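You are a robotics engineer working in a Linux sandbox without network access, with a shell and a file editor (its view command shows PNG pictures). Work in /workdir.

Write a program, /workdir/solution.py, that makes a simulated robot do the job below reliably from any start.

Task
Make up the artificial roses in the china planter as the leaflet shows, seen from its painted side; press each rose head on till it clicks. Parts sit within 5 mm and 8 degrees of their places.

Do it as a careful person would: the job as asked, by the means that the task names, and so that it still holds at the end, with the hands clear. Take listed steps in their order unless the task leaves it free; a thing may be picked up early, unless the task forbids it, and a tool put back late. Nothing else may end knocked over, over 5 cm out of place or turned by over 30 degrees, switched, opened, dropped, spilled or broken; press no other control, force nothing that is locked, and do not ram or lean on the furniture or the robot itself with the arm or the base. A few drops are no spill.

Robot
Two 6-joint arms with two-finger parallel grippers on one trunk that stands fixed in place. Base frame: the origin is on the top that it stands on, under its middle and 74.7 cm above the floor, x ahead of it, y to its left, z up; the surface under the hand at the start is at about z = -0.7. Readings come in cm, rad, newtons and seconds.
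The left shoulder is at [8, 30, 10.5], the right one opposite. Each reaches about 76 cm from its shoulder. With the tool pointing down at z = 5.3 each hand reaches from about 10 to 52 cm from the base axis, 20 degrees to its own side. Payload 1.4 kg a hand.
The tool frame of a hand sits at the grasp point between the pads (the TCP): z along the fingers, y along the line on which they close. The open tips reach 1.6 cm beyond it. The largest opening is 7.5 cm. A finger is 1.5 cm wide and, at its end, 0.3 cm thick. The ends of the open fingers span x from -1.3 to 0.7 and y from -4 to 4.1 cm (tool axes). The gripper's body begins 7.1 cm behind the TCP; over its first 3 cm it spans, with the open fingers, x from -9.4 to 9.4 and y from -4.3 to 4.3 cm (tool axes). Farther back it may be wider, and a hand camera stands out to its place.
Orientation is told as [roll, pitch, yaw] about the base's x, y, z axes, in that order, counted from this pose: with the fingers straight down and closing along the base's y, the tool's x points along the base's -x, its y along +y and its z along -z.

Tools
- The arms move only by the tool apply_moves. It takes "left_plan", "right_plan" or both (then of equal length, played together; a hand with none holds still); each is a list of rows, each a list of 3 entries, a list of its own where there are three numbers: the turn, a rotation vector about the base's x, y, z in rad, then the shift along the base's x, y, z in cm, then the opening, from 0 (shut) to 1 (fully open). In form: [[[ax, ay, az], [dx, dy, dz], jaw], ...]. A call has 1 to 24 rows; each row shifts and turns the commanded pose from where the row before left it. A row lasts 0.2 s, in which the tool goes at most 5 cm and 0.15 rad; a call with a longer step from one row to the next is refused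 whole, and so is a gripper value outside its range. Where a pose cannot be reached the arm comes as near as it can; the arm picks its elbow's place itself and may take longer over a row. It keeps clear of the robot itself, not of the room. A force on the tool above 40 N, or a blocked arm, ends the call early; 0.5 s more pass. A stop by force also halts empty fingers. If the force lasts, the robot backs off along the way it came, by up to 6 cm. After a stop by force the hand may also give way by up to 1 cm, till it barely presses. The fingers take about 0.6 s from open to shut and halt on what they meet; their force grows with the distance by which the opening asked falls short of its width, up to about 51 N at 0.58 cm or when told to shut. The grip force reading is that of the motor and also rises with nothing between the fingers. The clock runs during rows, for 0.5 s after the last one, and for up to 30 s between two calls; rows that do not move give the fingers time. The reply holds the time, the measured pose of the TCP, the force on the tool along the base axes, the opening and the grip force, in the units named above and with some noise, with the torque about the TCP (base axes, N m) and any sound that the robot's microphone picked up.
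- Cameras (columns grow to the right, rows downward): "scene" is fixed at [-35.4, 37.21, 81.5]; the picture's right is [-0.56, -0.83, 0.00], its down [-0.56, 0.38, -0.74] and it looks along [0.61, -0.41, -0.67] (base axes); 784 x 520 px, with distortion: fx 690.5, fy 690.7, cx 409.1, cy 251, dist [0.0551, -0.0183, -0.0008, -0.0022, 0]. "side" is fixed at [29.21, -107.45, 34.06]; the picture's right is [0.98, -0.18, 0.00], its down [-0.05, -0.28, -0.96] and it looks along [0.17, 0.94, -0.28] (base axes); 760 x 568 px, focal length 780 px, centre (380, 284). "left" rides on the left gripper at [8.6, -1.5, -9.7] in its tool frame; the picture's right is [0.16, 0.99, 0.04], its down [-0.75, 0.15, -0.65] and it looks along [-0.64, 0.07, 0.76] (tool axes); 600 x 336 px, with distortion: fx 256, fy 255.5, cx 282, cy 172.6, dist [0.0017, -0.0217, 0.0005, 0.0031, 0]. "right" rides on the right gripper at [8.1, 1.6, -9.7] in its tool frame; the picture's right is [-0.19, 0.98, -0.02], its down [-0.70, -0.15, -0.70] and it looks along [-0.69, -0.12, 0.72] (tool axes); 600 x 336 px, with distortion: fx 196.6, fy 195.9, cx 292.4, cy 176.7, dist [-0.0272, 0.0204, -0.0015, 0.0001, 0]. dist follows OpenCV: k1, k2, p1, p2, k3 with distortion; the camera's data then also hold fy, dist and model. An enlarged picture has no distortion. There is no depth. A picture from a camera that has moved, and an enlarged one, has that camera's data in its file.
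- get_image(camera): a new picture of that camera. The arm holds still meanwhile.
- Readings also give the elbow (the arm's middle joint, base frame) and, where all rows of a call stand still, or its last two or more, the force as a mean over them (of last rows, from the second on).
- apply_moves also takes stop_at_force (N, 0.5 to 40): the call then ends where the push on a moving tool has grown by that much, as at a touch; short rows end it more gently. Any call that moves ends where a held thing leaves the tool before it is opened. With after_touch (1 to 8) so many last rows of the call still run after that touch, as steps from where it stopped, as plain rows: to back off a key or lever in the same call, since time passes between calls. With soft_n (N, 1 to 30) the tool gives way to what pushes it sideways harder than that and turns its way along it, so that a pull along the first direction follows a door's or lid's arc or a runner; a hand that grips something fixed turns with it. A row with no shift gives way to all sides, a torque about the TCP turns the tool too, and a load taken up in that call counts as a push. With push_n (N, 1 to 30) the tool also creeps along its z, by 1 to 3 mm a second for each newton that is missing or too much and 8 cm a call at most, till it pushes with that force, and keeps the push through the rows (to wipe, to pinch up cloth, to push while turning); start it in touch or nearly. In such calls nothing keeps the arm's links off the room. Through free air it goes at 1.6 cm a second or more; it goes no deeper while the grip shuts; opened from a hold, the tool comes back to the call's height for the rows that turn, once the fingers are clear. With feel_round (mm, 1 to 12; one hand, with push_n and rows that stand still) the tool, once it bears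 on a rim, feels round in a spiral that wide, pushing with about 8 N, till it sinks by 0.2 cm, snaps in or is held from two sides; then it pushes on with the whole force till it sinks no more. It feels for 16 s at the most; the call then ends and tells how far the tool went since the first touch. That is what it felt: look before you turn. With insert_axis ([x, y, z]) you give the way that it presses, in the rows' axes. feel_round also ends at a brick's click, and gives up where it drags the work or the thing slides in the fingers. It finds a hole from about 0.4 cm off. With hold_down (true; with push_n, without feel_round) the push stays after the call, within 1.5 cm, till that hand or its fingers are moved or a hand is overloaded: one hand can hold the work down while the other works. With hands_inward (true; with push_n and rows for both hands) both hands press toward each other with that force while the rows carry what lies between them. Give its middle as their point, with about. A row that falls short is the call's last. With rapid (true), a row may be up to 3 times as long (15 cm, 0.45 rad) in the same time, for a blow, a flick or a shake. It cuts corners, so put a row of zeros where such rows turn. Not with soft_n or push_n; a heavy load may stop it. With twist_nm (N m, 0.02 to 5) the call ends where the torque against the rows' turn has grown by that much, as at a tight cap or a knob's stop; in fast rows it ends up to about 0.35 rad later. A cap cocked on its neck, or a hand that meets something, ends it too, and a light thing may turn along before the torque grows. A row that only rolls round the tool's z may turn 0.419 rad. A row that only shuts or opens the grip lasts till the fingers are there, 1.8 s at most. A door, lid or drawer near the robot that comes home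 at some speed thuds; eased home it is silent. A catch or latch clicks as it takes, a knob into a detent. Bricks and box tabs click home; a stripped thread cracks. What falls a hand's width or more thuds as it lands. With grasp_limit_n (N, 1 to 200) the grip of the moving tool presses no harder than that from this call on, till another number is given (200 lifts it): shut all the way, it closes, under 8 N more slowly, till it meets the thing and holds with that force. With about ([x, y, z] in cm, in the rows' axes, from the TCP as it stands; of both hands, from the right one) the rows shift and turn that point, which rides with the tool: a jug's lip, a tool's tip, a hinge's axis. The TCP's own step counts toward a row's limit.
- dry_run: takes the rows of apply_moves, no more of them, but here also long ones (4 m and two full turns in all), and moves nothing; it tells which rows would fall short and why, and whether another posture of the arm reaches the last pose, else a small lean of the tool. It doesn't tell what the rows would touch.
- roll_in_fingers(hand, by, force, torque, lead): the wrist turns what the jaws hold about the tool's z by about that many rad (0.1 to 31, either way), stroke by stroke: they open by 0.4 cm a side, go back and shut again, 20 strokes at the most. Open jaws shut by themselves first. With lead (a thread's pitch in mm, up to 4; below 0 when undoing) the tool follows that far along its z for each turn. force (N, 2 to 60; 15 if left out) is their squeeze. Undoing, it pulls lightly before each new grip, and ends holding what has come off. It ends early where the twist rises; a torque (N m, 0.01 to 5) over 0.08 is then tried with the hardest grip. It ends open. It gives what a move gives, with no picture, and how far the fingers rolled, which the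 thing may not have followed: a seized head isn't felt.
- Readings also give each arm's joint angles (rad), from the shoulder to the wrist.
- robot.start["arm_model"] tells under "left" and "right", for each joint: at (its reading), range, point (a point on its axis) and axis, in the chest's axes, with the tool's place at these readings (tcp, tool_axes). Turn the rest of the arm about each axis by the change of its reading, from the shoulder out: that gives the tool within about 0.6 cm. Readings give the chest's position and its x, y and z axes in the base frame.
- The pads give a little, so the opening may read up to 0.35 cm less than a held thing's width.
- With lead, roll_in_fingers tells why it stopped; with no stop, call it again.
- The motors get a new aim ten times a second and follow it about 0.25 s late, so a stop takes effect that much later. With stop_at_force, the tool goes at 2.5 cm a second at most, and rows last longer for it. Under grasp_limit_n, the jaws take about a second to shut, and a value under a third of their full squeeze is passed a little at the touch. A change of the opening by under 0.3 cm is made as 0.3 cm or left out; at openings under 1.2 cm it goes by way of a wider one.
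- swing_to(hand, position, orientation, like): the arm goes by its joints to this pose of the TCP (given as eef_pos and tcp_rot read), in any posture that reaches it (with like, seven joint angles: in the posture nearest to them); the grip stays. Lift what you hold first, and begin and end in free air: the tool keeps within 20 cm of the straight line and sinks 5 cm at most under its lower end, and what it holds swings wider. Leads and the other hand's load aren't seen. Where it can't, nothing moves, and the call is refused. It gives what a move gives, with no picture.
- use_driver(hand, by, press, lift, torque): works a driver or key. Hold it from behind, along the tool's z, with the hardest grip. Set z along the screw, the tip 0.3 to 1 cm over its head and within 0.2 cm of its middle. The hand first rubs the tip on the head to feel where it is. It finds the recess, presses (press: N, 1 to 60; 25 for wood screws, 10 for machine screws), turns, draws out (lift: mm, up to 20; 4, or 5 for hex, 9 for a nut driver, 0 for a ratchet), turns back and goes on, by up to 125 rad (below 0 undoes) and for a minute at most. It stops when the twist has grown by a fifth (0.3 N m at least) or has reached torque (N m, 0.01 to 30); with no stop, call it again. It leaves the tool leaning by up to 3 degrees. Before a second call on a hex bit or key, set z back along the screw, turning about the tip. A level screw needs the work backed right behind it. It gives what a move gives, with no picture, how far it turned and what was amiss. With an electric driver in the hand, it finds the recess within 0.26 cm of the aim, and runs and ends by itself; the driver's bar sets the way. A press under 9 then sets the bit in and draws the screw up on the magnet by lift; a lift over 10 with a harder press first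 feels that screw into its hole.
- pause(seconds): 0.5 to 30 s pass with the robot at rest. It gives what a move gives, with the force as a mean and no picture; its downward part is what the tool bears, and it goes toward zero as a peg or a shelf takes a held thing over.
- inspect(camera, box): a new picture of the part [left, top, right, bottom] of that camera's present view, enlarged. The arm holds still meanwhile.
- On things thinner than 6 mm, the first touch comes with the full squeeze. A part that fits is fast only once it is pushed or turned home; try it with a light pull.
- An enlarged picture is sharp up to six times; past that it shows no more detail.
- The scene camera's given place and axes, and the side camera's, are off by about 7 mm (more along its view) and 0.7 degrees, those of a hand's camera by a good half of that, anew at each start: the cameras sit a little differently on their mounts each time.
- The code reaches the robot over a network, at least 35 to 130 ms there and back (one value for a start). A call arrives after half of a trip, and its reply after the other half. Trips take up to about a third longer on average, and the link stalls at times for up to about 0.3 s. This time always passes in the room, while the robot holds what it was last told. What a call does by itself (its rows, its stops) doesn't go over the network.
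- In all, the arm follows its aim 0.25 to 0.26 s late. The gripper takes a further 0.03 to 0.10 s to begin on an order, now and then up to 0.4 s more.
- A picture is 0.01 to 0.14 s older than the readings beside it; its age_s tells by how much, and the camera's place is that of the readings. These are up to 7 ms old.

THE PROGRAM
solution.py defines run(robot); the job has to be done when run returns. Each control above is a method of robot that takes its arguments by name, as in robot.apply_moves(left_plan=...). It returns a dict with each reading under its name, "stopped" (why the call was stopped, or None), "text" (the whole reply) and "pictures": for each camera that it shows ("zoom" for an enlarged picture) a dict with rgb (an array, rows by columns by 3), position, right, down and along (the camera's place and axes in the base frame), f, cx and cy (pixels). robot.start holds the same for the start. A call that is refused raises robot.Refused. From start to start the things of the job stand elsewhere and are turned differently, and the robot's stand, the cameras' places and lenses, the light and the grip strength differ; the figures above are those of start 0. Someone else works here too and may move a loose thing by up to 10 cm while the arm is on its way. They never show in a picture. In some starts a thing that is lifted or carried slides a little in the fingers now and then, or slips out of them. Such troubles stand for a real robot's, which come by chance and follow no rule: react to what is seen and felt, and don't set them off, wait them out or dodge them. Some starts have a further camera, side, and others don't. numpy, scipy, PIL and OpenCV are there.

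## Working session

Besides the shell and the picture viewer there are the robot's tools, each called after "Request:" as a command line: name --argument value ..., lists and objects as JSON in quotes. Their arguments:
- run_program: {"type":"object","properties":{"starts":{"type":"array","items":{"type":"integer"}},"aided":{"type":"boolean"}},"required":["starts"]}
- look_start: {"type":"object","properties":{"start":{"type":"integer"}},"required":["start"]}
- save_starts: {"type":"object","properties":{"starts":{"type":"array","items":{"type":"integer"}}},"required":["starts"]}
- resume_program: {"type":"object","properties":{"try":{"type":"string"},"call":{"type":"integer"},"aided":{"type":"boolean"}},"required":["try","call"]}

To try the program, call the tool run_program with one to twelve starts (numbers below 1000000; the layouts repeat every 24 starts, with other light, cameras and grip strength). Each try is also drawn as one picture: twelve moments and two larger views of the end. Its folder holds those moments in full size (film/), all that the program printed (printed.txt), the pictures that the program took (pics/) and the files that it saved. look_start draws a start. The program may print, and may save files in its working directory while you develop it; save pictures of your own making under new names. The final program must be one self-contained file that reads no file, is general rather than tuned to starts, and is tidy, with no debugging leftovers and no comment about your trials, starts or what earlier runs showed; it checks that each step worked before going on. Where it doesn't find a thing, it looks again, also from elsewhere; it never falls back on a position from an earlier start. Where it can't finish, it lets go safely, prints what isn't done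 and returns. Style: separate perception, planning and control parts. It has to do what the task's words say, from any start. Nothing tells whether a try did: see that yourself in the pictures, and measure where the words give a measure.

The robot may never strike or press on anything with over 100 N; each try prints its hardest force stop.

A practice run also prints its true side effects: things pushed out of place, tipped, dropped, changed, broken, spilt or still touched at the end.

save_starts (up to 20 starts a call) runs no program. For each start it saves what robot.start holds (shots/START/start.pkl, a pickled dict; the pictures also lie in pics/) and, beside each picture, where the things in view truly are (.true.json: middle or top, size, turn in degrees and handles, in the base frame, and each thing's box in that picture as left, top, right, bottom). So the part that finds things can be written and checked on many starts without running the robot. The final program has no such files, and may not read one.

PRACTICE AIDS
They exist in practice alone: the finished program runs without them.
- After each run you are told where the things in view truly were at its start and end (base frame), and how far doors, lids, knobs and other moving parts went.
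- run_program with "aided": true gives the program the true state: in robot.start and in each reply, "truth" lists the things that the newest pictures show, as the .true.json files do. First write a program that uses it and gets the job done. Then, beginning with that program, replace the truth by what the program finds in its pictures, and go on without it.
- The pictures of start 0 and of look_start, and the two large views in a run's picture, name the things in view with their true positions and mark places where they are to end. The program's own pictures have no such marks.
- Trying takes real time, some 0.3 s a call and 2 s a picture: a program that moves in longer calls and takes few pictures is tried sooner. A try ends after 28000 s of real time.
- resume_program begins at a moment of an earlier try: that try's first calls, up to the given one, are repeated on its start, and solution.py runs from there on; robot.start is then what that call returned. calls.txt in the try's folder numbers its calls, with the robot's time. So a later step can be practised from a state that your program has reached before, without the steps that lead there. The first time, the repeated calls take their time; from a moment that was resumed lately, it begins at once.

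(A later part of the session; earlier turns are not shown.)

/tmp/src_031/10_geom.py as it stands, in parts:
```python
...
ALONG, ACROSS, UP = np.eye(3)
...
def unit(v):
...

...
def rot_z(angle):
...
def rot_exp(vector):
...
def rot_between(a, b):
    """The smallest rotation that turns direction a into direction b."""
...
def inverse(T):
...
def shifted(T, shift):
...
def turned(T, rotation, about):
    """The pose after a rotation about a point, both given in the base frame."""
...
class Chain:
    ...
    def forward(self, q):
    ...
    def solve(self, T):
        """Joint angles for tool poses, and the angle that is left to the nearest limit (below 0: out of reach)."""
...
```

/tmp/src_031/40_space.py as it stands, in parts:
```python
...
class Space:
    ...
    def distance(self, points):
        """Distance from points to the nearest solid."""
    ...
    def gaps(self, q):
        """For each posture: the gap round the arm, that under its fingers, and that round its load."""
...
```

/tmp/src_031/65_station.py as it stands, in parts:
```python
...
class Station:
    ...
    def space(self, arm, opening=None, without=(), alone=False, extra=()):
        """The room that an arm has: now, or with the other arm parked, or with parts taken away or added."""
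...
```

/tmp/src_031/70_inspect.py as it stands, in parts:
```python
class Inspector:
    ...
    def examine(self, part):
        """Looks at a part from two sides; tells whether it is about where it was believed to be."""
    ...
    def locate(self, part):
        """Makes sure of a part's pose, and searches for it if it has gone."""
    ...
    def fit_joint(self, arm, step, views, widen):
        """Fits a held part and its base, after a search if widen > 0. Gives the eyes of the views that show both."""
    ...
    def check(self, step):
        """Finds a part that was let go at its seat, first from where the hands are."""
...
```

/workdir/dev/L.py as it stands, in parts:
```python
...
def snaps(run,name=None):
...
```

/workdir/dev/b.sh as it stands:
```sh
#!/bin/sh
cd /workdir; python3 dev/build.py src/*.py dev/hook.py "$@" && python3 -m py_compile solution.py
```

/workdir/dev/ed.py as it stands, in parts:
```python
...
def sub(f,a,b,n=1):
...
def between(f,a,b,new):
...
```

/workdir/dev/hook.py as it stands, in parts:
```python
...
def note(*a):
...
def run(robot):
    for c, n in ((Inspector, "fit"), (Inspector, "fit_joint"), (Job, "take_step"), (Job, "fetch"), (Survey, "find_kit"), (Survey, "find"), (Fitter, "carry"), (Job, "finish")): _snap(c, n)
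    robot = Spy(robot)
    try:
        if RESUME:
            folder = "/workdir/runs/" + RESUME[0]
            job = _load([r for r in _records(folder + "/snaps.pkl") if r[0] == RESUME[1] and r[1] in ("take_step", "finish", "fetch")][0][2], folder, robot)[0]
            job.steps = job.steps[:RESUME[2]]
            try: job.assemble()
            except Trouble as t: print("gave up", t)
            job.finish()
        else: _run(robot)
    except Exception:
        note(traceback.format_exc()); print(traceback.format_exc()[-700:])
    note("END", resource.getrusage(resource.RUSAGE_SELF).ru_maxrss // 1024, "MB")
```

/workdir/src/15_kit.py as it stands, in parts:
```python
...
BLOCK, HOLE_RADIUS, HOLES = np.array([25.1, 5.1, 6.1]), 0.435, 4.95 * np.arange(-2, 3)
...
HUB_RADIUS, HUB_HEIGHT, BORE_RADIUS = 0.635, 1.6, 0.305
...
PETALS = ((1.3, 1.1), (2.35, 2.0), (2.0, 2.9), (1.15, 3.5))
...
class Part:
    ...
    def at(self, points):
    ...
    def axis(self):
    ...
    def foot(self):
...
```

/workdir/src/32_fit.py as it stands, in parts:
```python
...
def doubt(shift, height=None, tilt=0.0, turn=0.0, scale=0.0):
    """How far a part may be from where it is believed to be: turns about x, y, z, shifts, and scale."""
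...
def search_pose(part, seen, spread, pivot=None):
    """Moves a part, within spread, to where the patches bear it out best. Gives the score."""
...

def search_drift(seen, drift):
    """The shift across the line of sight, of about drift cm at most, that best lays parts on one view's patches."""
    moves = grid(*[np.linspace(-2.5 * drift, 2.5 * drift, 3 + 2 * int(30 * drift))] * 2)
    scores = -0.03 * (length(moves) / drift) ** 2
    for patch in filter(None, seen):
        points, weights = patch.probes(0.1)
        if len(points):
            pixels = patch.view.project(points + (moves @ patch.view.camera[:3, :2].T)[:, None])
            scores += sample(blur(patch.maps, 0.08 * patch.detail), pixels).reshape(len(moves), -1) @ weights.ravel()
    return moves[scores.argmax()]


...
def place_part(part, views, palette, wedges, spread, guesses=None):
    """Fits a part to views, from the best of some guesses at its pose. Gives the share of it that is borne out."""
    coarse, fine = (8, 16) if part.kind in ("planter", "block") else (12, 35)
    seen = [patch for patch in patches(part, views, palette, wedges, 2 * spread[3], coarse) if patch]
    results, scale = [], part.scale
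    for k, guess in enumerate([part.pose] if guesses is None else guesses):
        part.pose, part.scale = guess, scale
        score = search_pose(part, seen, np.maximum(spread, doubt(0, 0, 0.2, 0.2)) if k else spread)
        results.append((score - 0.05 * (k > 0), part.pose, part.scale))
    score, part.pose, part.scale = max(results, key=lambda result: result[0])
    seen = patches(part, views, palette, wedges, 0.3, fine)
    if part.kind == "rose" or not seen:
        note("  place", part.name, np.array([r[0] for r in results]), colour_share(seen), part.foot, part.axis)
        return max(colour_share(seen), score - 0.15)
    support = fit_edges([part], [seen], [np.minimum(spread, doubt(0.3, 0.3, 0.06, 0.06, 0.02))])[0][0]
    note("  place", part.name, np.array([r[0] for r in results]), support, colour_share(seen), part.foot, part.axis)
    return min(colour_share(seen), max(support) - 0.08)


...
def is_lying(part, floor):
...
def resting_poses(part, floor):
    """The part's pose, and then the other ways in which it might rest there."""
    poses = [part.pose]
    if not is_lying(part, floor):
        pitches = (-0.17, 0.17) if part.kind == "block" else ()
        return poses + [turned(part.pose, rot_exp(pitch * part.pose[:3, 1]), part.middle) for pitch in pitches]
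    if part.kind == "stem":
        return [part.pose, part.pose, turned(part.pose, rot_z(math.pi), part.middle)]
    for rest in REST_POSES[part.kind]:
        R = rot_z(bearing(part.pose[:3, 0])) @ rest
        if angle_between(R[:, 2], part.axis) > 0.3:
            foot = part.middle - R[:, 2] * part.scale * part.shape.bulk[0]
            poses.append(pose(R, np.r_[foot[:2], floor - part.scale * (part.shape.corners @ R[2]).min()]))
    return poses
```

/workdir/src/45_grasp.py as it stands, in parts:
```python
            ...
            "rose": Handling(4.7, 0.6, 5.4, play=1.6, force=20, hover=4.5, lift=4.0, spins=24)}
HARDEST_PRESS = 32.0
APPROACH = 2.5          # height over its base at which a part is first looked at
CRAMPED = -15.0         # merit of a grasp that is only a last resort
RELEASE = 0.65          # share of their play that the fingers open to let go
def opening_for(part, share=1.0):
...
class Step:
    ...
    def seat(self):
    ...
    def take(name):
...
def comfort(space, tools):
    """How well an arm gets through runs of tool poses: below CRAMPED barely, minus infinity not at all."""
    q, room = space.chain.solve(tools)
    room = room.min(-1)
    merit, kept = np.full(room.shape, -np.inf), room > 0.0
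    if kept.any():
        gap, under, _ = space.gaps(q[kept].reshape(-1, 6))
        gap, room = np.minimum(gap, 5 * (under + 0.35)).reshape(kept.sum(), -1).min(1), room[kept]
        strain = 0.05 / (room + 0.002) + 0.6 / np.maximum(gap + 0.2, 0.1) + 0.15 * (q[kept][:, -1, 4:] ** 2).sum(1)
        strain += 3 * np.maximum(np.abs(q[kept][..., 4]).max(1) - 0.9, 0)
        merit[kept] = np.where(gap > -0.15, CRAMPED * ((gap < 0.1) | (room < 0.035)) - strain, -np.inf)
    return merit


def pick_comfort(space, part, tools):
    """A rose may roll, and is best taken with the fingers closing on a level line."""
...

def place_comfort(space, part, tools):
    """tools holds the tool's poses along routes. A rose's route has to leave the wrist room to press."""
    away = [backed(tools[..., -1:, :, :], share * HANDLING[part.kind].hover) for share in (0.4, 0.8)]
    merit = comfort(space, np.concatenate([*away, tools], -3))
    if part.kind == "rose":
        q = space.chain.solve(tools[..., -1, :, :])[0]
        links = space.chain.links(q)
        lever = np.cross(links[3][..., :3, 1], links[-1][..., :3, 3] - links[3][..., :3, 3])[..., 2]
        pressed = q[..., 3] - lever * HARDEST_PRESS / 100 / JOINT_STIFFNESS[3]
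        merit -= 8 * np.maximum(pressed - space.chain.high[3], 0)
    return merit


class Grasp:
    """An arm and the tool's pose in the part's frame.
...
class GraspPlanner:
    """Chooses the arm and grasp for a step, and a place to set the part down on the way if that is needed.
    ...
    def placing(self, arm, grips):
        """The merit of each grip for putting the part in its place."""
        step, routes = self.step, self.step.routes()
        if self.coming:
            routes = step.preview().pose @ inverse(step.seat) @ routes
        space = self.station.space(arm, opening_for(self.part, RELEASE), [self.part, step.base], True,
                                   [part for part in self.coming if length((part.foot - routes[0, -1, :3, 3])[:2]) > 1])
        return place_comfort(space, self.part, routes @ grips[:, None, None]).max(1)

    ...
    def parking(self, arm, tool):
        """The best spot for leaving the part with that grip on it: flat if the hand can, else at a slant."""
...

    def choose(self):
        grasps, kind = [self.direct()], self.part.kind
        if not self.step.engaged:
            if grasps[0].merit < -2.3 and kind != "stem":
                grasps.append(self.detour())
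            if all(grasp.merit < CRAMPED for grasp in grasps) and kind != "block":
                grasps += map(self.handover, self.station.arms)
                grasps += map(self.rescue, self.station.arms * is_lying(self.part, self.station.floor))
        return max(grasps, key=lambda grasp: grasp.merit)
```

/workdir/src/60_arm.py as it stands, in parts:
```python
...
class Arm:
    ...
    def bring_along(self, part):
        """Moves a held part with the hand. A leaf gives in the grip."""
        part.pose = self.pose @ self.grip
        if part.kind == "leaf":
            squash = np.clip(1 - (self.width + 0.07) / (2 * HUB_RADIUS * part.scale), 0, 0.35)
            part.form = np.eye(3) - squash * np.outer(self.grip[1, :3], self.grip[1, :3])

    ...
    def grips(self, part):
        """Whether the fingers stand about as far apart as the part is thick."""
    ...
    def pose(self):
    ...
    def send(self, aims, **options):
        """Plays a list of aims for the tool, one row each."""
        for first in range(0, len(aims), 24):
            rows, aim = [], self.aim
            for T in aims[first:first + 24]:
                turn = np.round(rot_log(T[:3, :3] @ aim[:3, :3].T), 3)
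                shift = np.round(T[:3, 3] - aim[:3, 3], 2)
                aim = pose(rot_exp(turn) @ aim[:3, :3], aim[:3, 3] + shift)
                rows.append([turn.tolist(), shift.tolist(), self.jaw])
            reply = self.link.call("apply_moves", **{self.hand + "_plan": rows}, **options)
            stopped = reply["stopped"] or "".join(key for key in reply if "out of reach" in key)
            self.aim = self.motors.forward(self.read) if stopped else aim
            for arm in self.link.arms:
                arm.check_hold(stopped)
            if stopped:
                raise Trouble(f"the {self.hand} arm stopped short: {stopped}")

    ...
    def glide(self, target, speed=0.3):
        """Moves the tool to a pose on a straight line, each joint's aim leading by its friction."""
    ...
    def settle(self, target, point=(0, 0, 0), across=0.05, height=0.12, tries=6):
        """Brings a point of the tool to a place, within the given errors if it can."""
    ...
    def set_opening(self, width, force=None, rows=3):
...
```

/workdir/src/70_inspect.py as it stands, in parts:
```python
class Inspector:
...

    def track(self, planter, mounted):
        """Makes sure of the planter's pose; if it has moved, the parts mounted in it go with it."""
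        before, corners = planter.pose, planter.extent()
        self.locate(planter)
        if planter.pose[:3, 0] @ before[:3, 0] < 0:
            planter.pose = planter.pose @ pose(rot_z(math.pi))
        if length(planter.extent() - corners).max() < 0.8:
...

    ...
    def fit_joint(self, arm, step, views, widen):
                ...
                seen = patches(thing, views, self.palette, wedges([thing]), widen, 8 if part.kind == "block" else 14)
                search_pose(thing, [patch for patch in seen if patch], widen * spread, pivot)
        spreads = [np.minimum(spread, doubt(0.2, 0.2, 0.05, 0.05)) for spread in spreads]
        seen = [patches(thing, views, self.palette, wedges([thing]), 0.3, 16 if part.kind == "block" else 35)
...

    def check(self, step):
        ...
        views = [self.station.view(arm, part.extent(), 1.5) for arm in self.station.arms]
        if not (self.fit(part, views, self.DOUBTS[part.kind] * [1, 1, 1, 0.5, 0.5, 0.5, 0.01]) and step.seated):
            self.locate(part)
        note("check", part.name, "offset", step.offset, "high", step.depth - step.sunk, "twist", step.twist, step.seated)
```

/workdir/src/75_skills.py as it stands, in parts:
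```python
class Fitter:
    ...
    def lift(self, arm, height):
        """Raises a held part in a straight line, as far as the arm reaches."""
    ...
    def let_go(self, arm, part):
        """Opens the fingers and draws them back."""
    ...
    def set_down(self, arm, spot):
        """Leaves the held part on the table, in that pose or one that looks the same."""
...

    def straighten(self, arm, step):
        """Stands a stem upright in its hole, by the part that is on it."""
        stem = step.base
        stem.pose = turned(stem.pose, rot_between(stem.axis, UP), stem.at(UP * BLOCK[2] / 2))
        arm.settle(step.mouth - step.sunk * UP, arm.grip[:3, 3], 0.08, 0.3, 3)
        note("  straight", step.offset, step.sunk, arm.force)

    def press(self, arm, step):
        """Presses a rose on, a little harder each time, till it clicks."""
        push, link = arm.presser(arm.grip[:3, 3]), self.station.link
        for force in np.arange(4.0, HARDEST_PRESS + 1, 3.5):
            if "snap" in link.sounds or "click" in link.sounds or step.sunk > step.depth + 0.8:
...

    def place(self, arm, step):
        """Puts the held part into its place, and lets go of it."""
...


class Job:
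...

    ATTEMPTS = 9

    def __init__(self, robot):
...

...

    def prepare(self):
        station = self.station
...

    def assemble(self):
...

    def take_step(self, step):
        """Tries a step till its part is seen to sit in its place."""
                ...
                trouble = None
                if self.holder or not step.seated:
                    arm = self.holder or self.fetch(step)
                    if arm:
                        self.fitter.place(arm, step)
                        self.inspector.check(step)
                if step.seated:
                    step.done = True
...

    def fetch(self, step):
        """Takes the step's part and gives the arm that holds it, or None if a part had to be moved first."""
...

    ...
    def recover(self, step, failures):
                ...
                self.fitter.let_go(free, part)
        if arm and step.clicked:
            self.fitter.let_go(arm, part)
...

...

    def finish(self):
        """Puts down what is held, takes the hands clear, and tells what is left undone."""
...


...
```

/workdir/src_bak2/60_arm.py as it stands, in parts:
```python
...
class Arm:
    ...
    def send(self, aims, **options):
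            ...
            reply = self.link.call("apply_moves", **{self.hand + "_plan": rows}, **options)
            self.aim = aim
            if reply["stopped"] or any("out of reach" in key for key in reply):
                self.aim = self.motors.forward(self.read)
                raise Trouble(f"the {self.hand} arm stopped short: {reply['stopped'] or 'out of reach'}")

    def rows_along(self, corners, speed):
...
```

```bash
cd /workdir && python3 dev/calls.py 032_start108 280 321 planter block | cut -c1-230
```

```text
280 467.5 apply l (5, array([0., 0., 0.]), 0.0) [28.16, 1.27, 4.71] 5.12 31.6 [-0.3, 0.6, 1.4]   [([49.2, -2.6, 2.4], 113.0, 0), ([27.8, 0.5, 2.6], -77.0, 0), ([65.8, 10.9, 12.0], -80.0, 0)]
281 469.3 apply l (6, array([ 0.2 , -0.11,  2.95]), 0.0) [27.95, 1.56, 6.14] 5.12 32.5 [0.6, -0.5, -2.3]   [([49.2, -2.6, 2.4], 113.0, 0), ([27.6, 0.9, 3.9], -77.0, 1), ([65.8, 10.9, 12.0], -80.0, 0)]
282 471.1 apply l (6, array([0.02, 0.07, 2.01]), 0.0) [28.19, 1.55, 8.29] 5.12 32.3 [0.5, 0.5, -2.5]   [([49.2, -2.6, 2.4], 113.0, 0), ([27.7, 0.7, 6.1], -77.0, 1), ([65.8, 10.9, 12.0], -80.0, 0)]
283 474.5 apply l (14, array([20.59, -1.88,  4.76]), 0.0) [48.12, -0.34, 13.88] 5.12 32.4 [-2.3, 1.6, -0.9]   [([49.2, -2.6, 2.4], 113.0, 0), ([48.1, -1.1, 12.1], -67.0, 16), ([65.8, 10.9, 12.0], -80.0, 0)]
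284 None inspe l  None None None None   [([49.2, -2.6, 2.4], 113.0, 0), ([48.1, -1.1, 12.1], -67.0, 16), ([65.8, 10.9, 12.0], -80.0, 0)]
285 478.3 apply r (15, array([ 18.88,  36.01, -17.03]), 0.0) [35.5, -11.92, 19.39] 0.0 36.9 [0.4, -1.0, 0.9]   [([49.2, -2.6, 2.4], 113.0, 0), ([48.1, -1.1, 12.1], -67.0, 16), ([65.8, 10.9, 12.0], -80.0, 0)]
286 None inspe r  None None None None   [([49.2, -2.6, 2.4], 113.0, 0), ([48.1, -1.1, 12.1], -67.0, 16), ([65.8, 10.9, 12.0], -80.0, 0)]
287 480.2 apply l (5, array([-0.38, -0.22, -1.08]), 0.0) [48.23, -0.56, 12.65] 5.12 32.2 [0.6, -0.4, -0.8]   [([49.2, -2.6, 2.4], 113.0, 0), ([48.4, -1.2, 10.9], -67.0, 16), ([65.8, 10.9, 12.0], -80.0, 0)]
288 481.0 apply l (1, array([-0.11, -0.13, -0.25]), 0.0) [48.2, -0.58, 12.44] 5.12 32.2 [2.6, -1.3, 1.2]   [([49.2, -2.6, 2.4], 113.0, 0), ([48.4, -1.2, 10.6], -67.0, 16), ([65.8, 10.9, 12.0], -80.0, 0)]
289 481.8 apply l (1, array([ 0.35,  0.01, -0.39]), 0.0) [48.42, -0.71, 12.43] 5.12 32.6 [2.2, -1.0, 1.5]   [([49.2, -2.6, 2.4], 113.0, 0), ([48.6, -1.3, 10.7], -67.0, 17), ([65.8, 10.9, 12.0], -80.0, 0)]
290 482.9 apply l (3, array([ 0.02, -0.09, -1.32]), 0.0) [48.62, -0.89, 11.57] 5.12 32.8 [1.4, -0.7, 3.0]   [([49.2, -2.6, 2.4], 113.0, 0), ([48.8, -1.5, 9.9], -67.0, 17), ([65.8, 10.9, 12.0], -80.0, 0)]
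291 483.7 apply l (1, array([ 0.42, -0.27, -0.15]), 0.0) [48.68, -0.95, 11.49] 5.12 32.5 [-4.1, 3.4, 0.0]   [([49.2, -2.6, 2.4], 113.0, 0), ([48.8, -1.5, 9.8], -67.0, 17), ([65.8, 10.9, 12.0], -80.0, 0)]
292 484.7 apply l (2, array([-0.64,  0.16,  0.24]), 0.0) [48.7, -0.97, 11.4] 5.12 32.8 [2.5, -1.6, 2.3]   [([49.2, -2.6, 2.4], 113.0, 0), ([48.9, -1.5, 9.7], -66.0, 17), ([65.8, 10.9, 12.0], -80.0, 0)]
293 485.5 apply l (1, array([-0.03,  0.14, -0.09]), 0.0) [48.78, -1.01, 11.26] 5.12 32.7 [2.0, -2.1, 2.8]   [([49.2, -2.6, 2.4], 113.0, 0), ([48.9, -1.5, 9.5], -66.0, 17), ([65.8, 10.9, 12.0], -80.0, 0)]
294 486.9 apply l (4, array([-1.43,  1.43,  0.01]), 0.0) [47.42, 0.25, 11.15] 5.12 32.5 [2.7, -1.6, 2.0]   [([49.2, -2.6, 2.4], 113.0, 0), ([47.5, -0.3, 9.4], -67.0, 17), ([65.8, 10.9, 12.0], -80.0, 0)]
295 489.8 apply l (12, array([ 0.99,  0.76, -0.79]), 0.0) [48.06, 1.18, 10.81] 5.12 31.6 [-2.5, 0.7, -0.1]   [([49.2, -2.6, 2.4], 113.0, 0), ([47.6, 0.3, 8.8], -68.0, 3), ([65.8, 10.9, 12.0], -80.0, 0)]
296 492.0 apply l (8, array([ 0.35, -0.35, -1.74]), 0.0) [48.46, 0.75, 9.98] 5.12 32.4 [-3.2, 0.8, 0.2]   [([49.2, -2.6, 2.4], 113.0, 0), ([48.0, 0.3, 7.9], -67.0, 3), ([65.8, 10.9, 12.0], -80.0, 0)]
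297 493.8 apply l (6, array([ 0.29, -0.64, -1.54]), 0.0) [48.71, 0.33, 8.65] 5.12 32.5 [-2.7, 1.4, 1.5]   [([49.2, -2.6, 2.4], 113.0, 0), ([48.1, 0.0, 6.6], -67.0, 10), ([65.8, 10.9, 12.0], -80.0, 0)]
298 495.5 apply l (6, array([ 0.1 , -0.26, -0.91]), 0.0) [48.79, 0.11, 8.15] 5.12 32.1 [-0.4, 0.6, 5.4]   [([49.2, -2.6, 2.4], 113.0, 0), ([48.2, -0.1, 6.2], -67.0, 12), ([65.8, 10.9, 12.0], -80.0, 0)]
299 496.5 apply l (2, array([ 0. ,  0. , -0.6]), 0.0) [48.74, 0.07, 8.15] 5.12 32.0 [3.4, -0.4, 11.0]   [([49.2, -2.6, 2.4], 113.0, 0), ([48.2, -0.1, 6.2], -67.0, 12), ([65.8, 10.9, 12.0], -80.0, 0)]
300 498.7 apply l (8, array([-0.09,  0.23,  4.39]), 0.0) [48.76, 0.25, 9.85] 5.12 32.2 [-2.7, 1.8, -1.7]   [([49.2, -2.6, 2.4], 113.0, 0), ([48.2, 0.0, 7.6], -67.0, 13), ([65.8, 10.9, 12.0], -80.0, 0)]
301 502.2 apply r (15, array([-18.88, -36.01,  17.03]), 0.0) [17.0, -48.16, 35.6] 0.0 36.7 [0.3, -0.8, -1.2]   [([49.2, -2.6, 2.4], 113.0, 0), ([48.2, 0.0, 7.6], -67.0, 13), ([65.8, 10.9, 12.0], -80.0, 0)]
302 504.2 apply l (7, array([-0.23, -0.96,  4.96]), 0.0) [47.16, -0.22, 11.29] 5.12 32.7 [2.1, -1.8, -1.6]   [([49.0, -2.7, 2.7], 113.0, 7), ([46.8, -0.3, 9.4], -65.0, 18), ([65.8, 10.9, 12.0], -80.0, 0)]
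303 None inspe l  None None None None   [([49.0, -2.7, 2.7], 113.0, 7), ([46.8, -0.3, 9.4], -65.0, 18), ([65.8, 10.9, 12.0], -80.0, 0)]
304 508.7 apply r (19, array([ 23.9 ,  33.64, -20.57]), 0.0) [40.89, -14.44, 15.73] 0.0 37.2 [-1.3, -0.3, 1.5]   [([49.0, -2.7, 2.7], 113.0, 7), ([46.8, -0.3, 9.4], -65.0, 18), ([65.8, 10.9, 12.0], -80.0, 0)]
305 None inspe r  None None None None   [([49.0, -2.7, 2.7], 113.0, 7), ([46.8, -0.3, 9.4], -65.0, 18), ([65.8, 10.9, 12.0], -80.0, 0)]
306 514.6 apply r (24, array([-23.99,  12.82,  -1.37]), 0.0) [16.85, -1.56, 13.98] 0.0 36.7 [0.5, 1.8, 0.5]   [([49.0, -2.7, 2.7], 113.0, 7), ([46.8, -0.3, 9.4], -65.0, 18), ([65.8, 10.9, 12.0], -80.0, 0)]
307 515.5 apply r (2, array([0., 0., 0.]), 0.0) [16.85, -1.59, 13.97] 0.0 36.9 [0.2, 0.4, -0.4]   [([49.0, -2.7, 2.7], 113.0, 7), ([46.8, -0.3, 9.4], -65.0, 18), ([65.8, 10.9, 12.0], -80.0, 0)]
308 None inspe r  None None None None   [([49.0, -2.7, 2.7], 113.0, 7), ([46.8, -0.3, 9.4], -65.0, 18), ([65.8, 10.9, 12.0], -80.0, 0)]
309 519.5 apply l (14, array([ 1.1 , -0.65, -2.06]), 0.0) [47.22, 0.05, 9.7] 5.12 32.4 [-0.8, -0.9, -0.2]   [([49.3, -3.0, 2.8], 113.0, 8), ([47.0, -0.2, 7.9], -65.0, 15), ([65.8, 10.9, 12.0], -80.0, 0)]
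310 520.6 apply l (3, array([ 1.5 , -0.25, -0.25]), 0.0) [48.14, -0.3, 9.77] 5.12 31.9 [-7.3, 4.8, -4.5]   [([50.0, -3.4, 2.7], 113.0, 7), ([47.8, -0.7, 8.0], -66.0, 15), ([65.8, 10.9, 12.0], -80.0, 0)]
311 521.6 apply l (2, array([ 0.54, -0.08, -0.9 ]), 0.0) [48.65, -0.57, 9.69] 5.12 32.3 [-2.8, 2.8, -0.1]   [([50.5, -3.8, 2.7], 113.0, 7), ([48.3, -1.0, 8.0], -66.0, 14), ([65.8, 10.9, 12.0], -80.0, 0)]
312 522.4 apply l (1, array([-0.04,  0.09,  0.2 ]), 0.0) [48.65, -0.55, 9.7] 5.12 32.0 [-2.5, 1.7, -1.0]   [([50.5, -3.8, 2.7], 113.0, 7), ([48.3, -1.0, 8.0], -66.0, 14), ([65.8, 10.9, 12.0], -80.0, 0)]
313 523.1 apply l (1, array([-0.04,  0.  ,  0.03]), 0.0) [48.65, -0.56, 9.69] 5.12 32.2 [-3.6, 2.0, -1.8]   [([50.5, -3.8, 2.7], 113.0, 7), ([48.3, -1.0, 8.0], -66.0, 14), ([65.8, 10.9, 12.0], -80.0, 0)]
314 523.9 apply l (1, array([-0.04,  0.05,  0.12]), 0.0) [48.66, -0.55, 9.7] 5.12 32.0 [-2.7, 1.2, -1.6]   [([50.5, -3.8, 2.7], 113.0, 7), ([48.3, -1.0, 8.0], -66.0, 14), ([65.8, 10.9, 12.0], -80.0, 0)]
315 527.2 apply l (13, array([-2.41,  2.12, -2.16]), 0.0) [49.28, 0.67, 9.88] 5.12 32.1 [-1.2, 0.9, -1.2]   [([50.6, -3.5, 2.4], 113.0, 0), ([48.9, 0.0, 8.0], -67.0, 4), ([65.8, 10.9, 12.0], -80.0, 0)]
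316 529.1 apply l (7, array([ 0.39, -0.35, -1.77]), 0.0) [49.42, 0.38, 8.99] 5.12 31.8 [-1.9, 2.0, 1.7]   [([50.6, -3.5, 2.4], 113.0, 0), ([49.0, 0.1, 7.1], -66.0, 8), ([65.8, 10.9, 12.0], -80.0, 0)]
317 530.7 apply l (5, array([ 0.28, -0.63, -1.42]), 0.0) [49.64, -0.24, 8.15] 5.12 31.8 [-1.6, 0.5, 1.7]   [([50.6, -3.5, 2.4], 113.0, 0), ([49.2, -0.4, 6.4], -66.0, 13), ([65.8, 10.9, 12.0], -80.0, 0)]
318 532.5 apply l (6, array([ 0.03, -0.19, -1.04]), 0.0) [49.83, -0.72, 8.06] 5.12 32.8 [-0.3, 0.6, 5.2]   [([50.6, -3.5, 2.4], 113.0, 0), ([49.4, -0.9, 6.3], -67.0, 13), ([65.8, 10.9, 12.0], -80.0, 0)]
319 533.5 apply l (2, array([ 0. ,  0. , -0.6]), 0.0) [50.09, -1.05, 7.96] 5.12 32.6 [0.8, 0.6, 8.8]   [([50.6, -3.5, 2.4], 113.0, 0), ([49.6, -1.3, 6.2], -67.0, 12), ([65.8, 10.9, 12.0], -80.0, 0)]
320 535.4 apply l (7, array([ 0.32, -0.31,  4.87]), 0.0) [49.98, -0.75, 9.44] 5.12 32.1 [-2.6, 1.0, -2.2]   [([50.6, -3.5, 2.4], 113.0, 0), ([49.4, -1.0, 7.6], -66.0, 13), ([65.8, 10.9, 12.0], -80.0, 0)]
321 537.0 apply l (5, array([-0.02,  0.01,  1.59]), 0.0) [49.99, -0.69, 11.14] 5.12 32.3 [-2.5, 1.1, -2.3]   [([50.6, -3.5, 2.4], 113.0, 0), ([49.4, -1.0, 9.3], -67.0, 13), ([65.8, 10.9, 12.0], -80.0, 0)]
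```

```bash
cd /workdir && cat > /tmp/a.py <<'E'
exec(open('dev/L.py').read())
c,n,ld=[s for s in snaps('032_start108','carry') if s[0]==353][0]
f,arm,routes,base=ld(); st=f.station; part=arm.held
tools=routes@inverse(arm.grip)
q,room=arm.chain.solve(tools); print(room.min(1)); print(room[room.min(1).argmax()])
sp=st.space(arm,opening_for(part,RELEASE),[base],True)
for k in np.argsort(-room.min(1))[:2]: print(sp.gaps(q[k]))
E
python3 /tmp/a.py; python3 dev/events.py '032_start108*' | cut -c1-200; sed -n 1,215p src/40_space.py | grep -n "def \|^class "
```

```text
[-0.03 -0.78 -0.21 -0.77 -0.21 -0.85 -0.21 -0.9 ]
[ 0.4   0.61  0.76  0.36 -0.03 -0.02  0.03]
(array([11.61,  9.77, 10.75,  8.8 ,  7.56,  6.91,  6.4 ]), array([14.23, 10.53, 10.53, 10.46,  8.7 ,  7.6 ,  6.7 ]), array([8.02, 4.32, 4.32, 3.65, 3.06, 1.96, 1.06]))
(array([8.  , 8.62, 7.19, 8.2 , 7.56, 6.91, 6.4 ]), array([11.41,  8.71,  8.89, 10.46,  8.7 ,  7.6 ,  6.7 ]), array([5.25, 2.56, 2.74, 3.65, 3.06, 1.96, 1.06]))
032_start108 201 331.3 china planter [49.4, 2.5, 2.4] 113.0 0 -> [49.2, -2.6, 2.4] 113.0 0 hand 63 13
032_start108 324 546.5 white rose head [37.0, -9.9, 1.2] -67.0 0 -> [34.0, -7.8, 1.1] -72.0 45 hand 20 15
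13:class Space:
16:    def __init__(self, arm, solids, floor, others, opening, load=None):
25:    def distance(self, points):
31:    def gaps(self, q):
48:    def robot_gap(self, centres, radii, first):
62:    def clearance(self, q):
67:def travel(a, b):
71:def plan_path(space, start, goal):
76:    def fits(q):
81:    def passes(a, b):
116:def postures_facing(arm, eyes, points, opening, share=1.0, sway=0.45):
132:def plan_calibration(space, arm, sheet, count):
156:def tour(start, postures):
163:def plan_survey(spaces, arms, cells, wedges, count):
189:def plan_watch(space, arm, points, screens, things, beside, elevation):
```

```bash
cd /workdir && sed -n 1,75p src/40_space.py; sed -n '/^def plan_watch/,$p' src/40_space.py
```

```text
# =============================================================================================
# Planning
# =============================================================================================

FINGER_COUNT = 2 * len(FINGER_BALLS)
LINK_COUNT = len(UPPER_ARM_BALLS) + len(FOREARM_BALLS)
JOINT_LEVER = np.array([45.0, 40.0, 35.0, 25.0, 20.0, 14.0])     # cm that the hand travels for a rad
TRAVEL_MARGIN = 2.5


class Space:
    """The room that one arm has: solids, a floor, the rest of the robot, and what the hand carries."""

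    def __init__(self, arm, solids, floor, others, opening, load=None):
        self.chain, self.mount, self.floor, self.others = arm.chain, arm.mount, floor, others
        self.opening, self.load = opening, np.zeros((0, 4)) if load is None else load
        frames = inverse(np.array([place for place, _, _ in solids]))
        self.axes = np.float32(frames[:, :3, :3].transpose(2, 1, 0).reshape(3, -1))
        self.origins = np.float32(frames[:, :3, 3].T.ravel())
        self.halves = np.float32([half for _, half, _ in solids]).T.ravel()
        self.radii = np.float32([radius for _, _, radius in solids])

    def distance(self, points):
        """Distance from points to the nearest solid."""
        beyond = np.abs(np.float32(points.reshape(-1, 3)) @ self.axes + self.origins) - self.halves
        beyond = np.maximum(beyond, 0).reshape(len(beyond), 3, -1) ** 2
        return (np.sqrt(beyond[:, 0] + beyond[:, 1] + beyond[:, 2]) - self.radii).min(1).reshape(points.shape[:-1])

    def gaps(self, q):
        """For each posture: the gap round the arm, that under its fingers, and that round its load."""
        links = self.chain.links(q)
        centres, radii = arm_balls(links, self.opening, self.mount)
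        gap, height = self.distance(centres) - radii, centres[..., 2] - radii - self.floor
        height[:, :len(UPPER_ARM_BALLS)] = gap[:, :2] = np.inf
        gap = np.minimum(gap, self.robot_gap(centres, radii, LINK_COUNT))
        arm = np.minimum(gap.min(1), height[:, :-FINGER_COUNT].min(1) - BOARD_HEIGHT)
        load = np.full(len(q), np.inf)
        if len(self.load):
            points, radii = apply(links[-1], self.load[:, :3]), self.load[:, 3]
            both = np.concatenate([centres[:, :LINK_COUNT], points], 1)
            own = self.robot_gap(both, np.r_[np.zeros(LINK_COUNT), radii], LINK_COUNT)[:, LINK_COUNT:]
            above = points[..., 2] - self.floor - BOARD_HEIGHT
            load = np.minimum(np.minimum(self.distance(points), above) - radii, own).min(1)
        return arm, height[:, -FINGER_COUNT:].min(1), load

    def robot_gap(self, centres, radii, first):
        """Gap to the mast and the other arm and, from ball number first on, to this arm's foot and upper arm."""
        out, up = length(centres[..., :2]), centres[..., 2]
        gap = np.min([np.hypot(np.maximum(out - radius, 0), np.maximum(up - top, 0)) for radius, top in MAST], axis=0)
        if len(self.others):
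            apart = cdist(centres.reshape(-1, 3), self.others[:, :3]) - self.others[:, 3] - 1.0
            gap = np.minimum(gap, apart.min(1).reshape(gap.shape))
        hand = centres[:, first:]
        foot = length(np.maximum(np.abs(hand - self.chain.foot * [1, 1, 0]) - [2.2, 9.0, 3.5], 0)) - 3.0
        shoulder, bone = centres[:, :1], centres[:, len(UPPER_ARM_BALLS) - 1, None] - centres[:, :1]
        along = np.clip(((hand - shoulder) * bone).sum(-1, keepdims=True) / UPPER_ARM ** 2, 0, 1)
        gap[:, first:] = np.minimum(gap[:, first:], np.minimum(foot, length(hand - shoulder - along * bone) - 4.6))
        return gap - radii

    def clearance(self, q):
        arm, under, load = self.gaps(np.atleast_2d(q))
        return np.min([arm, under - BOARD_HEIGHT, load], axis=0)


def travel(a, b):
    return length((a - b) * JOINT_LEVER)


def plan_path(space, start, goal):
    """Joint waypoints from start to goal that keep clear, or None. The margin tapers off at tight ends."""
    ends = np.array([start, goal])
    tools, tight = space.chain.forward(ends), np.minimum(space.clearance(ends), TRAVEL_MARGIN)

def plan_watch(space, arm, points, screens, things, beside, elevation):
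    """A posture from which the arm's camera sees the points, from another side than the eyes beside do.

    elevation is the range of angles at which it may look down. Screens and things must not stand in
    front of the points, and things had better not stand behind them. Gives the posture's merit too.
    """
    middle, count = points.mean(0), 12000
    up, away = RANDOM.uniform(*elevation, count), RANDOM.uniform(11 + length(points - middle).max(), 65, count)
    rays = heading(RANDOM.uniform(-math.pi, math.pi, count)) * np.cos(up)[:, None] + np.sin(up)[:, None] * UP
    eyes, merit = middle + rays * away[:, None], -np.maximum(away - 22, 0) / 50
    if len(beside):
        apart = np.min([np.abs(np.sin(bearing(rays) - bearing(eye - middle))) for eye in beside], axis=0)
        merit += 2.0 * np.sqrt(np.minimum(apart, 0.9))
    kept, q = postures_facing(arm, eyes, points, space.opening)
    merit = merit[kept] - travel(q, arm.joints) / 400
    order = np.argsort(-merit)[:500]
    order = order[space.clearance(q[order]) > TRAVEL_MARGIN] if len(order) else order
    if not len(order):
        return -np.inf, None
    eyes = np.repeat(eyes[kept[order]], len(points), axis=0)
    lines = np.tile(points, (len(order), 1)) - eyes
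    thing = first_hit(eyes, unit(lines), None, things)
    screen = first_hit(eyes, unit(lines), np.vstack([space.others[:-FINGER_COUNT], STAND_BALLS]), screens)
    hidden = (np.minimum(thing, screen) < length(lines) - 0.3).reshape(len(order), -1).mean(1)
    merit = merit[order] - 2.5 * hidden - np.isfinite(thing).reshape(len(order), -1).mean(1)
    best = np.argmax(merit - 99 * (hidden > 0.7))
    return (merit[best], q[order[best]]) if hidden[best] <= 0.7 else (-np.inf, None)
```

```bash
cd /workdir && sed -n '/^class Chain/,/^def jacobian/p' src/10_geom.py | sed -n '/def solve/,/return/p'; cat dev/ed.py; python3 dev/events.py '032_start104*' | cut -c1-160 | head -5
```

```text
    def solve(self, T):
        """Joint angles for tool poses, and the angle that is left to the nearest limit (below 0: out of reach)."""
        T = inverse(self.base) @ T
        wrist = wrist_centre(T)
        q1 = bearing(wrist)
        M = rot_z(-q1) @ T[..., :3, :3]
        pitch = np.arctan2(M[..., 0, 2], M[..., 2, 2]) % (2 * math.pi)
        out = length(wrist[..., :2]) - SHOULDER_OUT - WRIST_LINK * np.sin(pitch)
        up = wrist[..., 2] - WRIST_LINK * np.cos(pitch)
        c = np.clip((out * out + up * up - UPPER_ARM ** 2 - FOREARM ** 2) / (2 * UPPER_ARM * FOREARM), -1, 1)
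        bend = np.arccos(c)
        q2 = np.arctan2(out, up) - np.arctan2(FOREARM * np.sin(bend), UPPER_ARM + FOREARM * c)
        q3 = bend + FOREARM_BEND
        q = np.stack([q1, q2, q3, pitch - q2 - q3, -np.arcsin(np.clip(M[..., 1, 2], -1, 1)),
                      np.arctan2(M[..., 1, 0], M[..., 1, 1])], -1)
        room = np.minimum(q - self.low, self.high - q).min(-1)
        return q, np.minimum(room, (length(wrist[..., :2]) - 6) / 30)
import glob
def F(k): return glob.glob(f'/workdir/src/{k}*.py')[0] if k[0].isdigit() else k
def sub(f,a,b,n=1):
    f=F(f); s=open(f).read(); assert a in s,(f,a); open(f,'w').write(s.replace(a,b) if n==0 else s.replace(a,b,n))
def between(f,a,b,new):
    f=F(f); s=open(f).read(); i=s.index(a); j=s.index(b,i+1) if b else len(s); open(f,'w').write(s[:i]+new+s[j:])
032_start104 1107 1582.1 leaf pair [31.6, 9.7, 9.8] 61.0 5 -> [31.2, 9.0, 9.8] 59.0 2 hand 6 8
```

```bash
cd /workdir && rm -rf /tmp/src_032 && cp -r src /tmp/src_032 && cat > /tmp/e.py <<'E'
exec(open('/workdir/dev/ed.py').read())
# arm
sub('60','''            self.aim = self.motors.forward(self.read) if stopped else aim
            for arm in self.link.arms:
''','''            self.aim = aim
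            for arm in self.link.arms if stopped else ():
                arm.aim = arm.motors.forward(arm.read)
            for arm in self.link.arms:
''')
sub('60','''A leaf gives in the grip."""
        part.pose = self.pose @ self.grip
        if part.kind == "leaf":
            squash = np.clip(1 - (self.width + 0.07) / (2 * HUB_RADIUS * part.scale), 0, 0.35)
''','''Leaves and roses give in the grip."""
        part.pose = self.pose @ self.grip
        if part.kind in ("leaf", "rose"):
            full = 2 * part.scale * (PETALS[1][0] if self.width > 2.2 else HUB_RADIUS)
            squash = np.clip(1 - (self.width + 0.08) / full, 0, 0.35)
''')
# planning
sub('45','''    merit, kept = np.full(room.shape, -np.inf), room > 0.0
''','''    merit, kept = np.full(room.shape, -np.inf), room > -0.035
''')
sub('45','''strain = 0.05 / (room + 0.002) + 0.6 / np.maximum(gap + 0.2, 0.1) + 0.15 * (q[kept][:, -1, 4:] ** 2).sum(1)
        strain += 3 * np.maximum(np.abs(q[kept][..., 4]).max(1) - 0.9, 0)
''','''strain = 0.05 / np.maximum(room, 0.01) - 50 * np.minimum(room, 0) + 0.6 / np.maximum(gap + 0.2, 0.1)
        strain += 0.15 * (q[:, -1, 4:] ** 2).sum(1) + 3 * np.maximum(np.abs(q[..., 4]).max(1) - 0.9, 0)
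        strain += 1.5 * np.maximum(1.15 - q[:, -1, 2], 0)
''')
sub('45','''        gap, under, _ = space.gaps(q[kept].reshape(-1, 6))
        gap, room = np.minimum(gap, 5 * (under + 0.35)).reshape(kept.sum(), -1).min(1), room[kept]
''','''        q, room = q[kept], room[kept]
        gap, under, _ = space.gaps(q.reshape(-1, 6))
        gap = np.minimum(gap, 5 * (under + 0.35)).reshape(len(q), -1).min(1)
''')
sub('45','''def place_comfort(space, part, tools):
    """tools holds the tool's poses along routes. A rose's route has to leave the wrist room to press."""
''','''def place_comfort(space, part, routes, grips):
    """The hand's camera should see where the part goes in, and a rose's route has to leave the wrist room to press."""
    tools = routes @ grips
''')
sub('45','''    merit = comfort(space, np.concatenate([*away, tools], -3))
''','''    merit = comfort(space, np.concatenate([*away, tools], -3))
    sight = np.linspace(routes[:, 1, :3, 3], (tools[..., 1, :, :] @ space.mount)[..., :3, 3], 14)[2:]
    merit -= 1.5 * np.clip(1.2 - space.distance(sight).min(0), 0, 1.2)
''')
sub('45','place_comfort(space, self.part, routes @ grips[:, None, None])','place_comfort(space, self.part, routes, grips[:, None, None])')
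sub('75','place_comfort(space, part, tools)','place_comfort(space, part, routes, inverse(arm.grip))')
sub('45','''                grasps += map(self.rescue, self.station.arms * is_lying(self.part, self.station.floor))
''','''                if is_lying(self.part, self.station.floor):
                    grasps += map(self.rescue, self.station.arms)
''')
sub('45','''    def choose(self):
''','''    def turning(self, angle):
        """The best grasp for turning the part about its axis where it is."""
        grasps = (self.spins @ self.grips[:, None]).reshape(-1, 4, 4)
        tools = self.part.pose @ pose(rot_z(np.linspace(0, angle, 4)))[:, None] @ grasps
        merits = {arm: pick_comfort(space, self.part, tools).min(0) for arm, space in self.now.items()}
        arm = max(merits, key=lambda arm: merits[arm].max())
        return Grasp(merits[arm].max(), arm, grasps[merits[arm].argmax()])

    def choose(self):
''')
# perception
sub('32','''        pitches = (-0.17, 0.17) if part.kind == "block" else ()
        return poses + [turned(part.pose, rot_exp(pitch * part.pose[:3, 1]), part.middle) for pitch in pitches]
''','''        turns = {"block": np.outer((-0.17, 0.17), part.pose[:3, 1]), "leaf": np.outer(np.arange(0.4, 3, 0.4), part.axis)}
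        return poses + [turned(part.pose, rot_exp(turn), part.middle) for turn in turns.get(part.kind, ())]
''')
sub('70','''    def track(self''','''    def retrace(self, step):
        """Finds a part that was let go or lost; if that was over its base, it has most likely sunk to its seat."""
        part, before = step.part, step.part.pose
        if step.offset < 3:
            part.pose = step.seat
            if self.examine(part):
                return
            part.pose = before
        self.locate(part)

    def track(self''')
sub('70','''step.seated):
            self.locate(part)''','''step.seated):
            self.retrace(step)''')
sub('70','''                search_pose(thing, [patch for patch in seen if patch], widen * spread, pivot)
''','''                slides = (0, -1.2, 1.2, -2.4, 2.4, -3.6, 3.6) if part.kind == "block" else (0,)
                guesses = shifted(thing.pose, np.outer(slides, thing.pose[:3, 0]))
                search_guesses(thing, [patch for patch in seen if patch], guesses, widen * spread, widen * spread, pivot)
''')
sub('32','''    results, scale = [], part.scale
    for k, guess in enumerate([part.pose] if guesses is None else guesses):
        part.pose, part.scale = guess, scale
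        score = search_pose(part, seen, np.maximum(spread, doubt(0, 0, 0.2, 0.2)) if k else spread)
        results.append((score - 0.05 * (k > 0), part.pose, part.scale))
    score, part.pose, part.scale = max(results, key=lambda result: result[0])
''','''    wider = np.maximum(spread, doubt(0, 0, 0.2, 0.2))
    score = search_guesses(part, seen, [part.pose] if guesses is None else guesses, spread, wider)
''')
sub('32','np.array([r[0] for r in results])','score',0)
sub('32','''def search_drift(''','''def search_guesses(part, seen, guesses, spread, wider, pivot=None):
    """Moves a part to the best pose near any of the guesses, of which the first is the most likely. Gives the score."""
    results, scale = [], part.scale
    for k, guess in enumerate(guesses):
        part.pose, part.scale = guess, scale
        score = search_pose(part, seen, wider if k else spread, pivot)
        results.append((score - 0.05 * (k > 0), part.pose, part.scale))
    note("  guesses", part.name, np.array([r[0] for r in results])) if len(results) > 1 else None
    score, part.pose, part.scale = max(results, key=lambda result: result[0])
    return score


def search_drift(''')
# skills
between('75','    def straighten(','    def press(','''    def straighten(self, arm, step):
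        """Stands a stem upright in its hole, by the part that is on it. A rose that has clicked tilts with it."""
        stem, pivot, sunk = step.base, step.base.at(UP * BLOCK[2] / 2), step.sunk
        stem.pose = turned(stem.pose, rot_between(stem.axis, UP), pivot)
        if step.clicked:
            arm.set_opening(0.0, LIGHT_GRIP, 2)
            arm.glide(turned(arm.pose, rot_between(unit(step.part.foot - pivot), UP), pivot))
        arm.settle(step.mouth - sunk * UP, arm.grip[:3, 3], 0.08, 0.15, 3)
        note("  straight", step.offset, step.sunk, arm.force)

''')
sub('75','''    def place(self, arm, step):''','''    def turn(self, step, angle):
        """Turns a stem in its hole, with its leaf, by the rose that is fast on it."""
        grasp = GraspPlanner(self.station, step).turning(angle)
        self.take(step.part, grasp)
        arm, start, pivot = grasp.arm, grasp.arm.pose, step.part.foot
        for share in np.linspace(0, 1, 2 + int(abs(angle) / 0.25))[1:]:
            arm.glide(turned(start, rot_z(share * angle), pivot))
        self.straighten(arm, step)
        self.let_go(arm, step.part)

    def place(self, arm, step):''')
sub('45','HARDEST_PRESS = 32.0\n','HARDEST_PRESS, LIGHT_GRIP = 32.0, 3.0\n')
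sub('75','''    def take_step(self, step):''','''    def review(self):
        """Looks at the leaves once more, since pressing a rose on may turn its stem, and sets them right."""
        for step in self.steps:
            if step.part.kind == "leaf" and self.inspector.examine(step.part) and abs(step.twist) > 0.11:
                step.done = False
                self.take_step(step)

    def take_step(self, step):''')
sub('75','''                if self.holder or not step.seated:
                    arm = self.holder or self.fetch(step)
                    if arm:
                        self.fitter.place(arm, step)
                        self.inspector.check(step)
''','''                if self.holder or not step.seated:
                    self.attempt(step)
''')
sub('75','''    def fetch(self, step):''','''    def attempt(self, step):
        """Puts the step's part in its place, or at least where it is better to be had."""
        crown = next((each for each in self.steps if each.base is step.base and each.clicked and each.done), None)
        if crown:
            self.busy_with = crown.part
            self.fitter.turn(crown, -step.twist)
        elif arm := self.holder or self.fetch(step):
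            self.fitter.place(arm, step)
        else:
            return
        self.inspector.check(step)

    def fetch(self, step):''')
between('75','        if arm and step.clicked:','    def finish(','''        if arm and self.step_of(part).clicked:
            self.fitter.let_go(arm, part)
        elif arm:
            self.fitter.lift(arm, 3.5 + (step.sunk if step.offset < 3 else station.floor + 1.5 - part.foot[2]))
            if failures % self.TRIES_PER_GRASP[part.kind] == 0 or part is not step.part or part.axis[2] < 0.5:
                self.put_away(arm)
        if step.base.kind == "stem":
            step.base.pose = self.step_of(step.base).seat
        if not self.holder:
            self.inspector.retrace(self.step_of(part))
        if failures % 2 == 0 or part.kind == "block":
            self.inspector.track(step.planter, [each.part for each in self.steps if each.done])

    def put_away(self, arm):
        """Sets the held part down on a free spot."""
        planner = GraspPlanner(self.station, self.step_of(arm.held))
        self.fitter.set_down(arm, planner.parking(arm, inverse(arm.grip)))

''')
sub('75','''    ATTEMPTS = 9
''','''    ATTEMPTS = 12
    TRIES_PER_GRASP = {"block": 1, "stem": 4, "leaf": 2, "rose": 2}
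''')
sub('75','''    def prepare(self):''','''    def step_of(self, part):
        return next(step for step in self.steps if step.part is part)

    def prepare(self):''')
sub('75','''        job.assemble()
''','''        job.assemble()
        job.review()
''')
sub('/workdir/dev/hook.py','try: job.assemble()','try: job.assemble(); job.review()')
E
python3 /tmp/e.py && dev/b.sh && cat > /tmp/a.py <<'E'
exec(open('dev/L.py').read())
for run in sorted(glob.glob('runs/032_start*')):
    c,n,ld=snaps(run[5:],'fit_joint')[0]
    insp,arm,step,views,w=ld(); print(run,c); t=time.time(); insp.fit_joint(arm,step,views,w)
print(time.time()-t)
for run,call in (('032_start104',547),('032_start107',612)):
    c,n,ld=[s for s in snaps(run,'fetch') if s[0]==call][0]
    job,step=ld(); g=GraspPlanner(job.station,step).choose(); print(run,step.part.foot,g.merit)
E
python3 /tmp/a.py | cut -c1-130
```

```text
runs/032_start100 209
  guesses block [1.57 1.42 1.4  1.16 1.09 1.16 1.02]
  guesses planter [1.98 1.8  1.84 1.54 1.48 1.47 1.43]
  joint 1 [0.96 0.95 0.95 0.93 0.81 0.9 ] [0.77, 0.93] rel [ 0.38 -1.07  4.27] tilt [-0.28  0.03] [-0. -0.] twist 0.0 sd [0.05 0.0
runs/032_start101 210
  guesses block [1.53 1.42 1.26 1.04 1.2  0.99 1.14]
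  guesses planter [1.8  1.66 1.62 1.36 1.4  1.28 1.34]
  joint 1 [0.94 0.85 0.83 0.93 0.94 0.91] [0.99, 0.65] rel [0.26 0.75 3.31] tilt [-0.28 -0.07] [-0. -0.] twist -0.0 sd [0.05 0.05 
runs/032_start103 204
  guesses block [1.61 1.25 1.49 1.17 1.07 1.15 1.05]
  guesses planter [1.81 1.64 1.66 1.38 1.37 1.34 1.32]
  joint 1 [0.95 0.9  0.84 0.93 0.85 0.77] [0.98, 0.97] rel [ 0.41 -0.23  4.36] tilt [-0.3  -0.01] [-0. -0.] twist -0.01 sd [0.05 0
runs/032_start104 208
  guesses block [1.32 1.19 1.16 0.77 0.98 0.79 1.  ]
  guesses planter [1.84 1.68 1.69 1.43 1.46 1.46 1.39]
  joint 1 [0.93 0.96 0.93 0.78] [0.96, 0.9] rel [-0.51 -1.09  3.77] tilt [-0.2   0.23] [-0.  0.] twist 0.01 sd [0.06 0.05 0.05] sl
runs/032_start107 211
  guesses block [1.57 1.44 1.4  1.17 1.18 0.93 1.17]
  guesses planter [1.82 1.64 1.68 1.35 1.4  1.36 1.34]
  joint 1 [0.93 0.83 0.76 0.92 0.75 0.87] [0.93, 0.95] rel [-0.07  0.68  4.53] tilt [-0.29 -0.07] [-0. -0.] twist 0.01 sd [0.04 0.
runs/032_start108 286
  guesses block [1.53 1.35 1.4  1.12 0.84 1.05 0.83]
  guesses planter [1.15 1.39 1.08 1.43 1.04 1.18 1.03]
  joint 1 [0.91 0.97 0.88 0.88] [0.93, 0.9] rel [-0.3   1.47  3.83] tilt [-0.28 -0.03] [ 0. -0.] twist 0.0 sd [0.07 0.06 0.03] sli
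runs/032_start109 213
  guesses block [1.55 1.4  1.39 1.12 1.08 1.08 0.91]
  guesses planter [1.73 1.6  1.56 1.38 1.35 1.36 1.34]
  joint 1 [0.96 0.93 0.91 0.92 0.93 0.73] [0.93, 0.9] rel [ 0.86 -0.73  5.06] tilt [-0.27 -0.15] [ 0. -0.] twist -0.01 sd [0.04 0.
runs/032_start117 210
  guesses block [1.54 1.38 1.39 1.05 1.12 1.   1.11]
  guesses planter [1.85 1.73 1.66 1.46 1.37 1.38 1.3 ]
  joint 1 [0.95 0.73 0.76 0.93 0.74 0.89] [0.91, 0.95] rel [0.11 1.03 5.41] tilt [-0.3  -0.06] [-0.  0.] twist 0.02 sd [0.06 0.04 
runs/032_start119 210
  guesses block [1.62 1.46 1.47 1.14 1.02 0.81 0.99]
  guesses planter [1.85 1.71 1.69 1.32 1.41 1.35 1.39]
  joint 1 [0.95 0.94 0.9  0.87] [0.92, 0.88] rel [0.53 1.07 3.39] tilt [-0.29 -0.03] [-0. -0.] twist -0.0 sd [0.06 0.05 0.05] slip
runs/032_start96 208
  guesses block [1.68 1.53 1.51 1.2  1.14 1.18 1.08]
  guesses planter [1.77 1.62 1.61 1.33 1.39 1.34 1.31]
  joint 1 [0.9  0.88 0.91 0.87 0.72 0.74] [0.94, 0.97] rel [-0.19  0.56  4.37] tilt [-0.26 -0.12] [-0. -0.] twist -0.02 sd [0.06 0
runs/032_start97 204
  guesses block [1.68 1.31 1.54 1.23 1.28 1.14 0.92]
  guesses planter [0.98 0.82 0.83 0.6  0.62 0.66 0.67]
  joint 1 [0.85 0.96 0.   0.94] [0.99, 0.91] rel [-0.37 -0.59  3.41] tilt [-0.27  0.01] [-0. -0.] twist 0.0 sd [0.08 0.05 0.04] sl
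runs/032_start99 209
  guesses block [1.66 1.51 1.49 1.11 1.24 1.01 1.25]
  guesses planter [1.33 1.17 1.17 0.88 0.9  0.95 0.85]
  joint 1 [0.92 0.96 0.87 0.   0.79 0.84] [0.69, 0.97] rel [-0.36  0.97  4.71] tilt [-0.25 -0.12] [-0. -0.] twist -0.0 sd [0.05 0.
2.5019121170043945
032_start104 [69.26 32.98 -1.27] -inf
032_start107 [ 15.62 -35.44  -0.24] -inf
```

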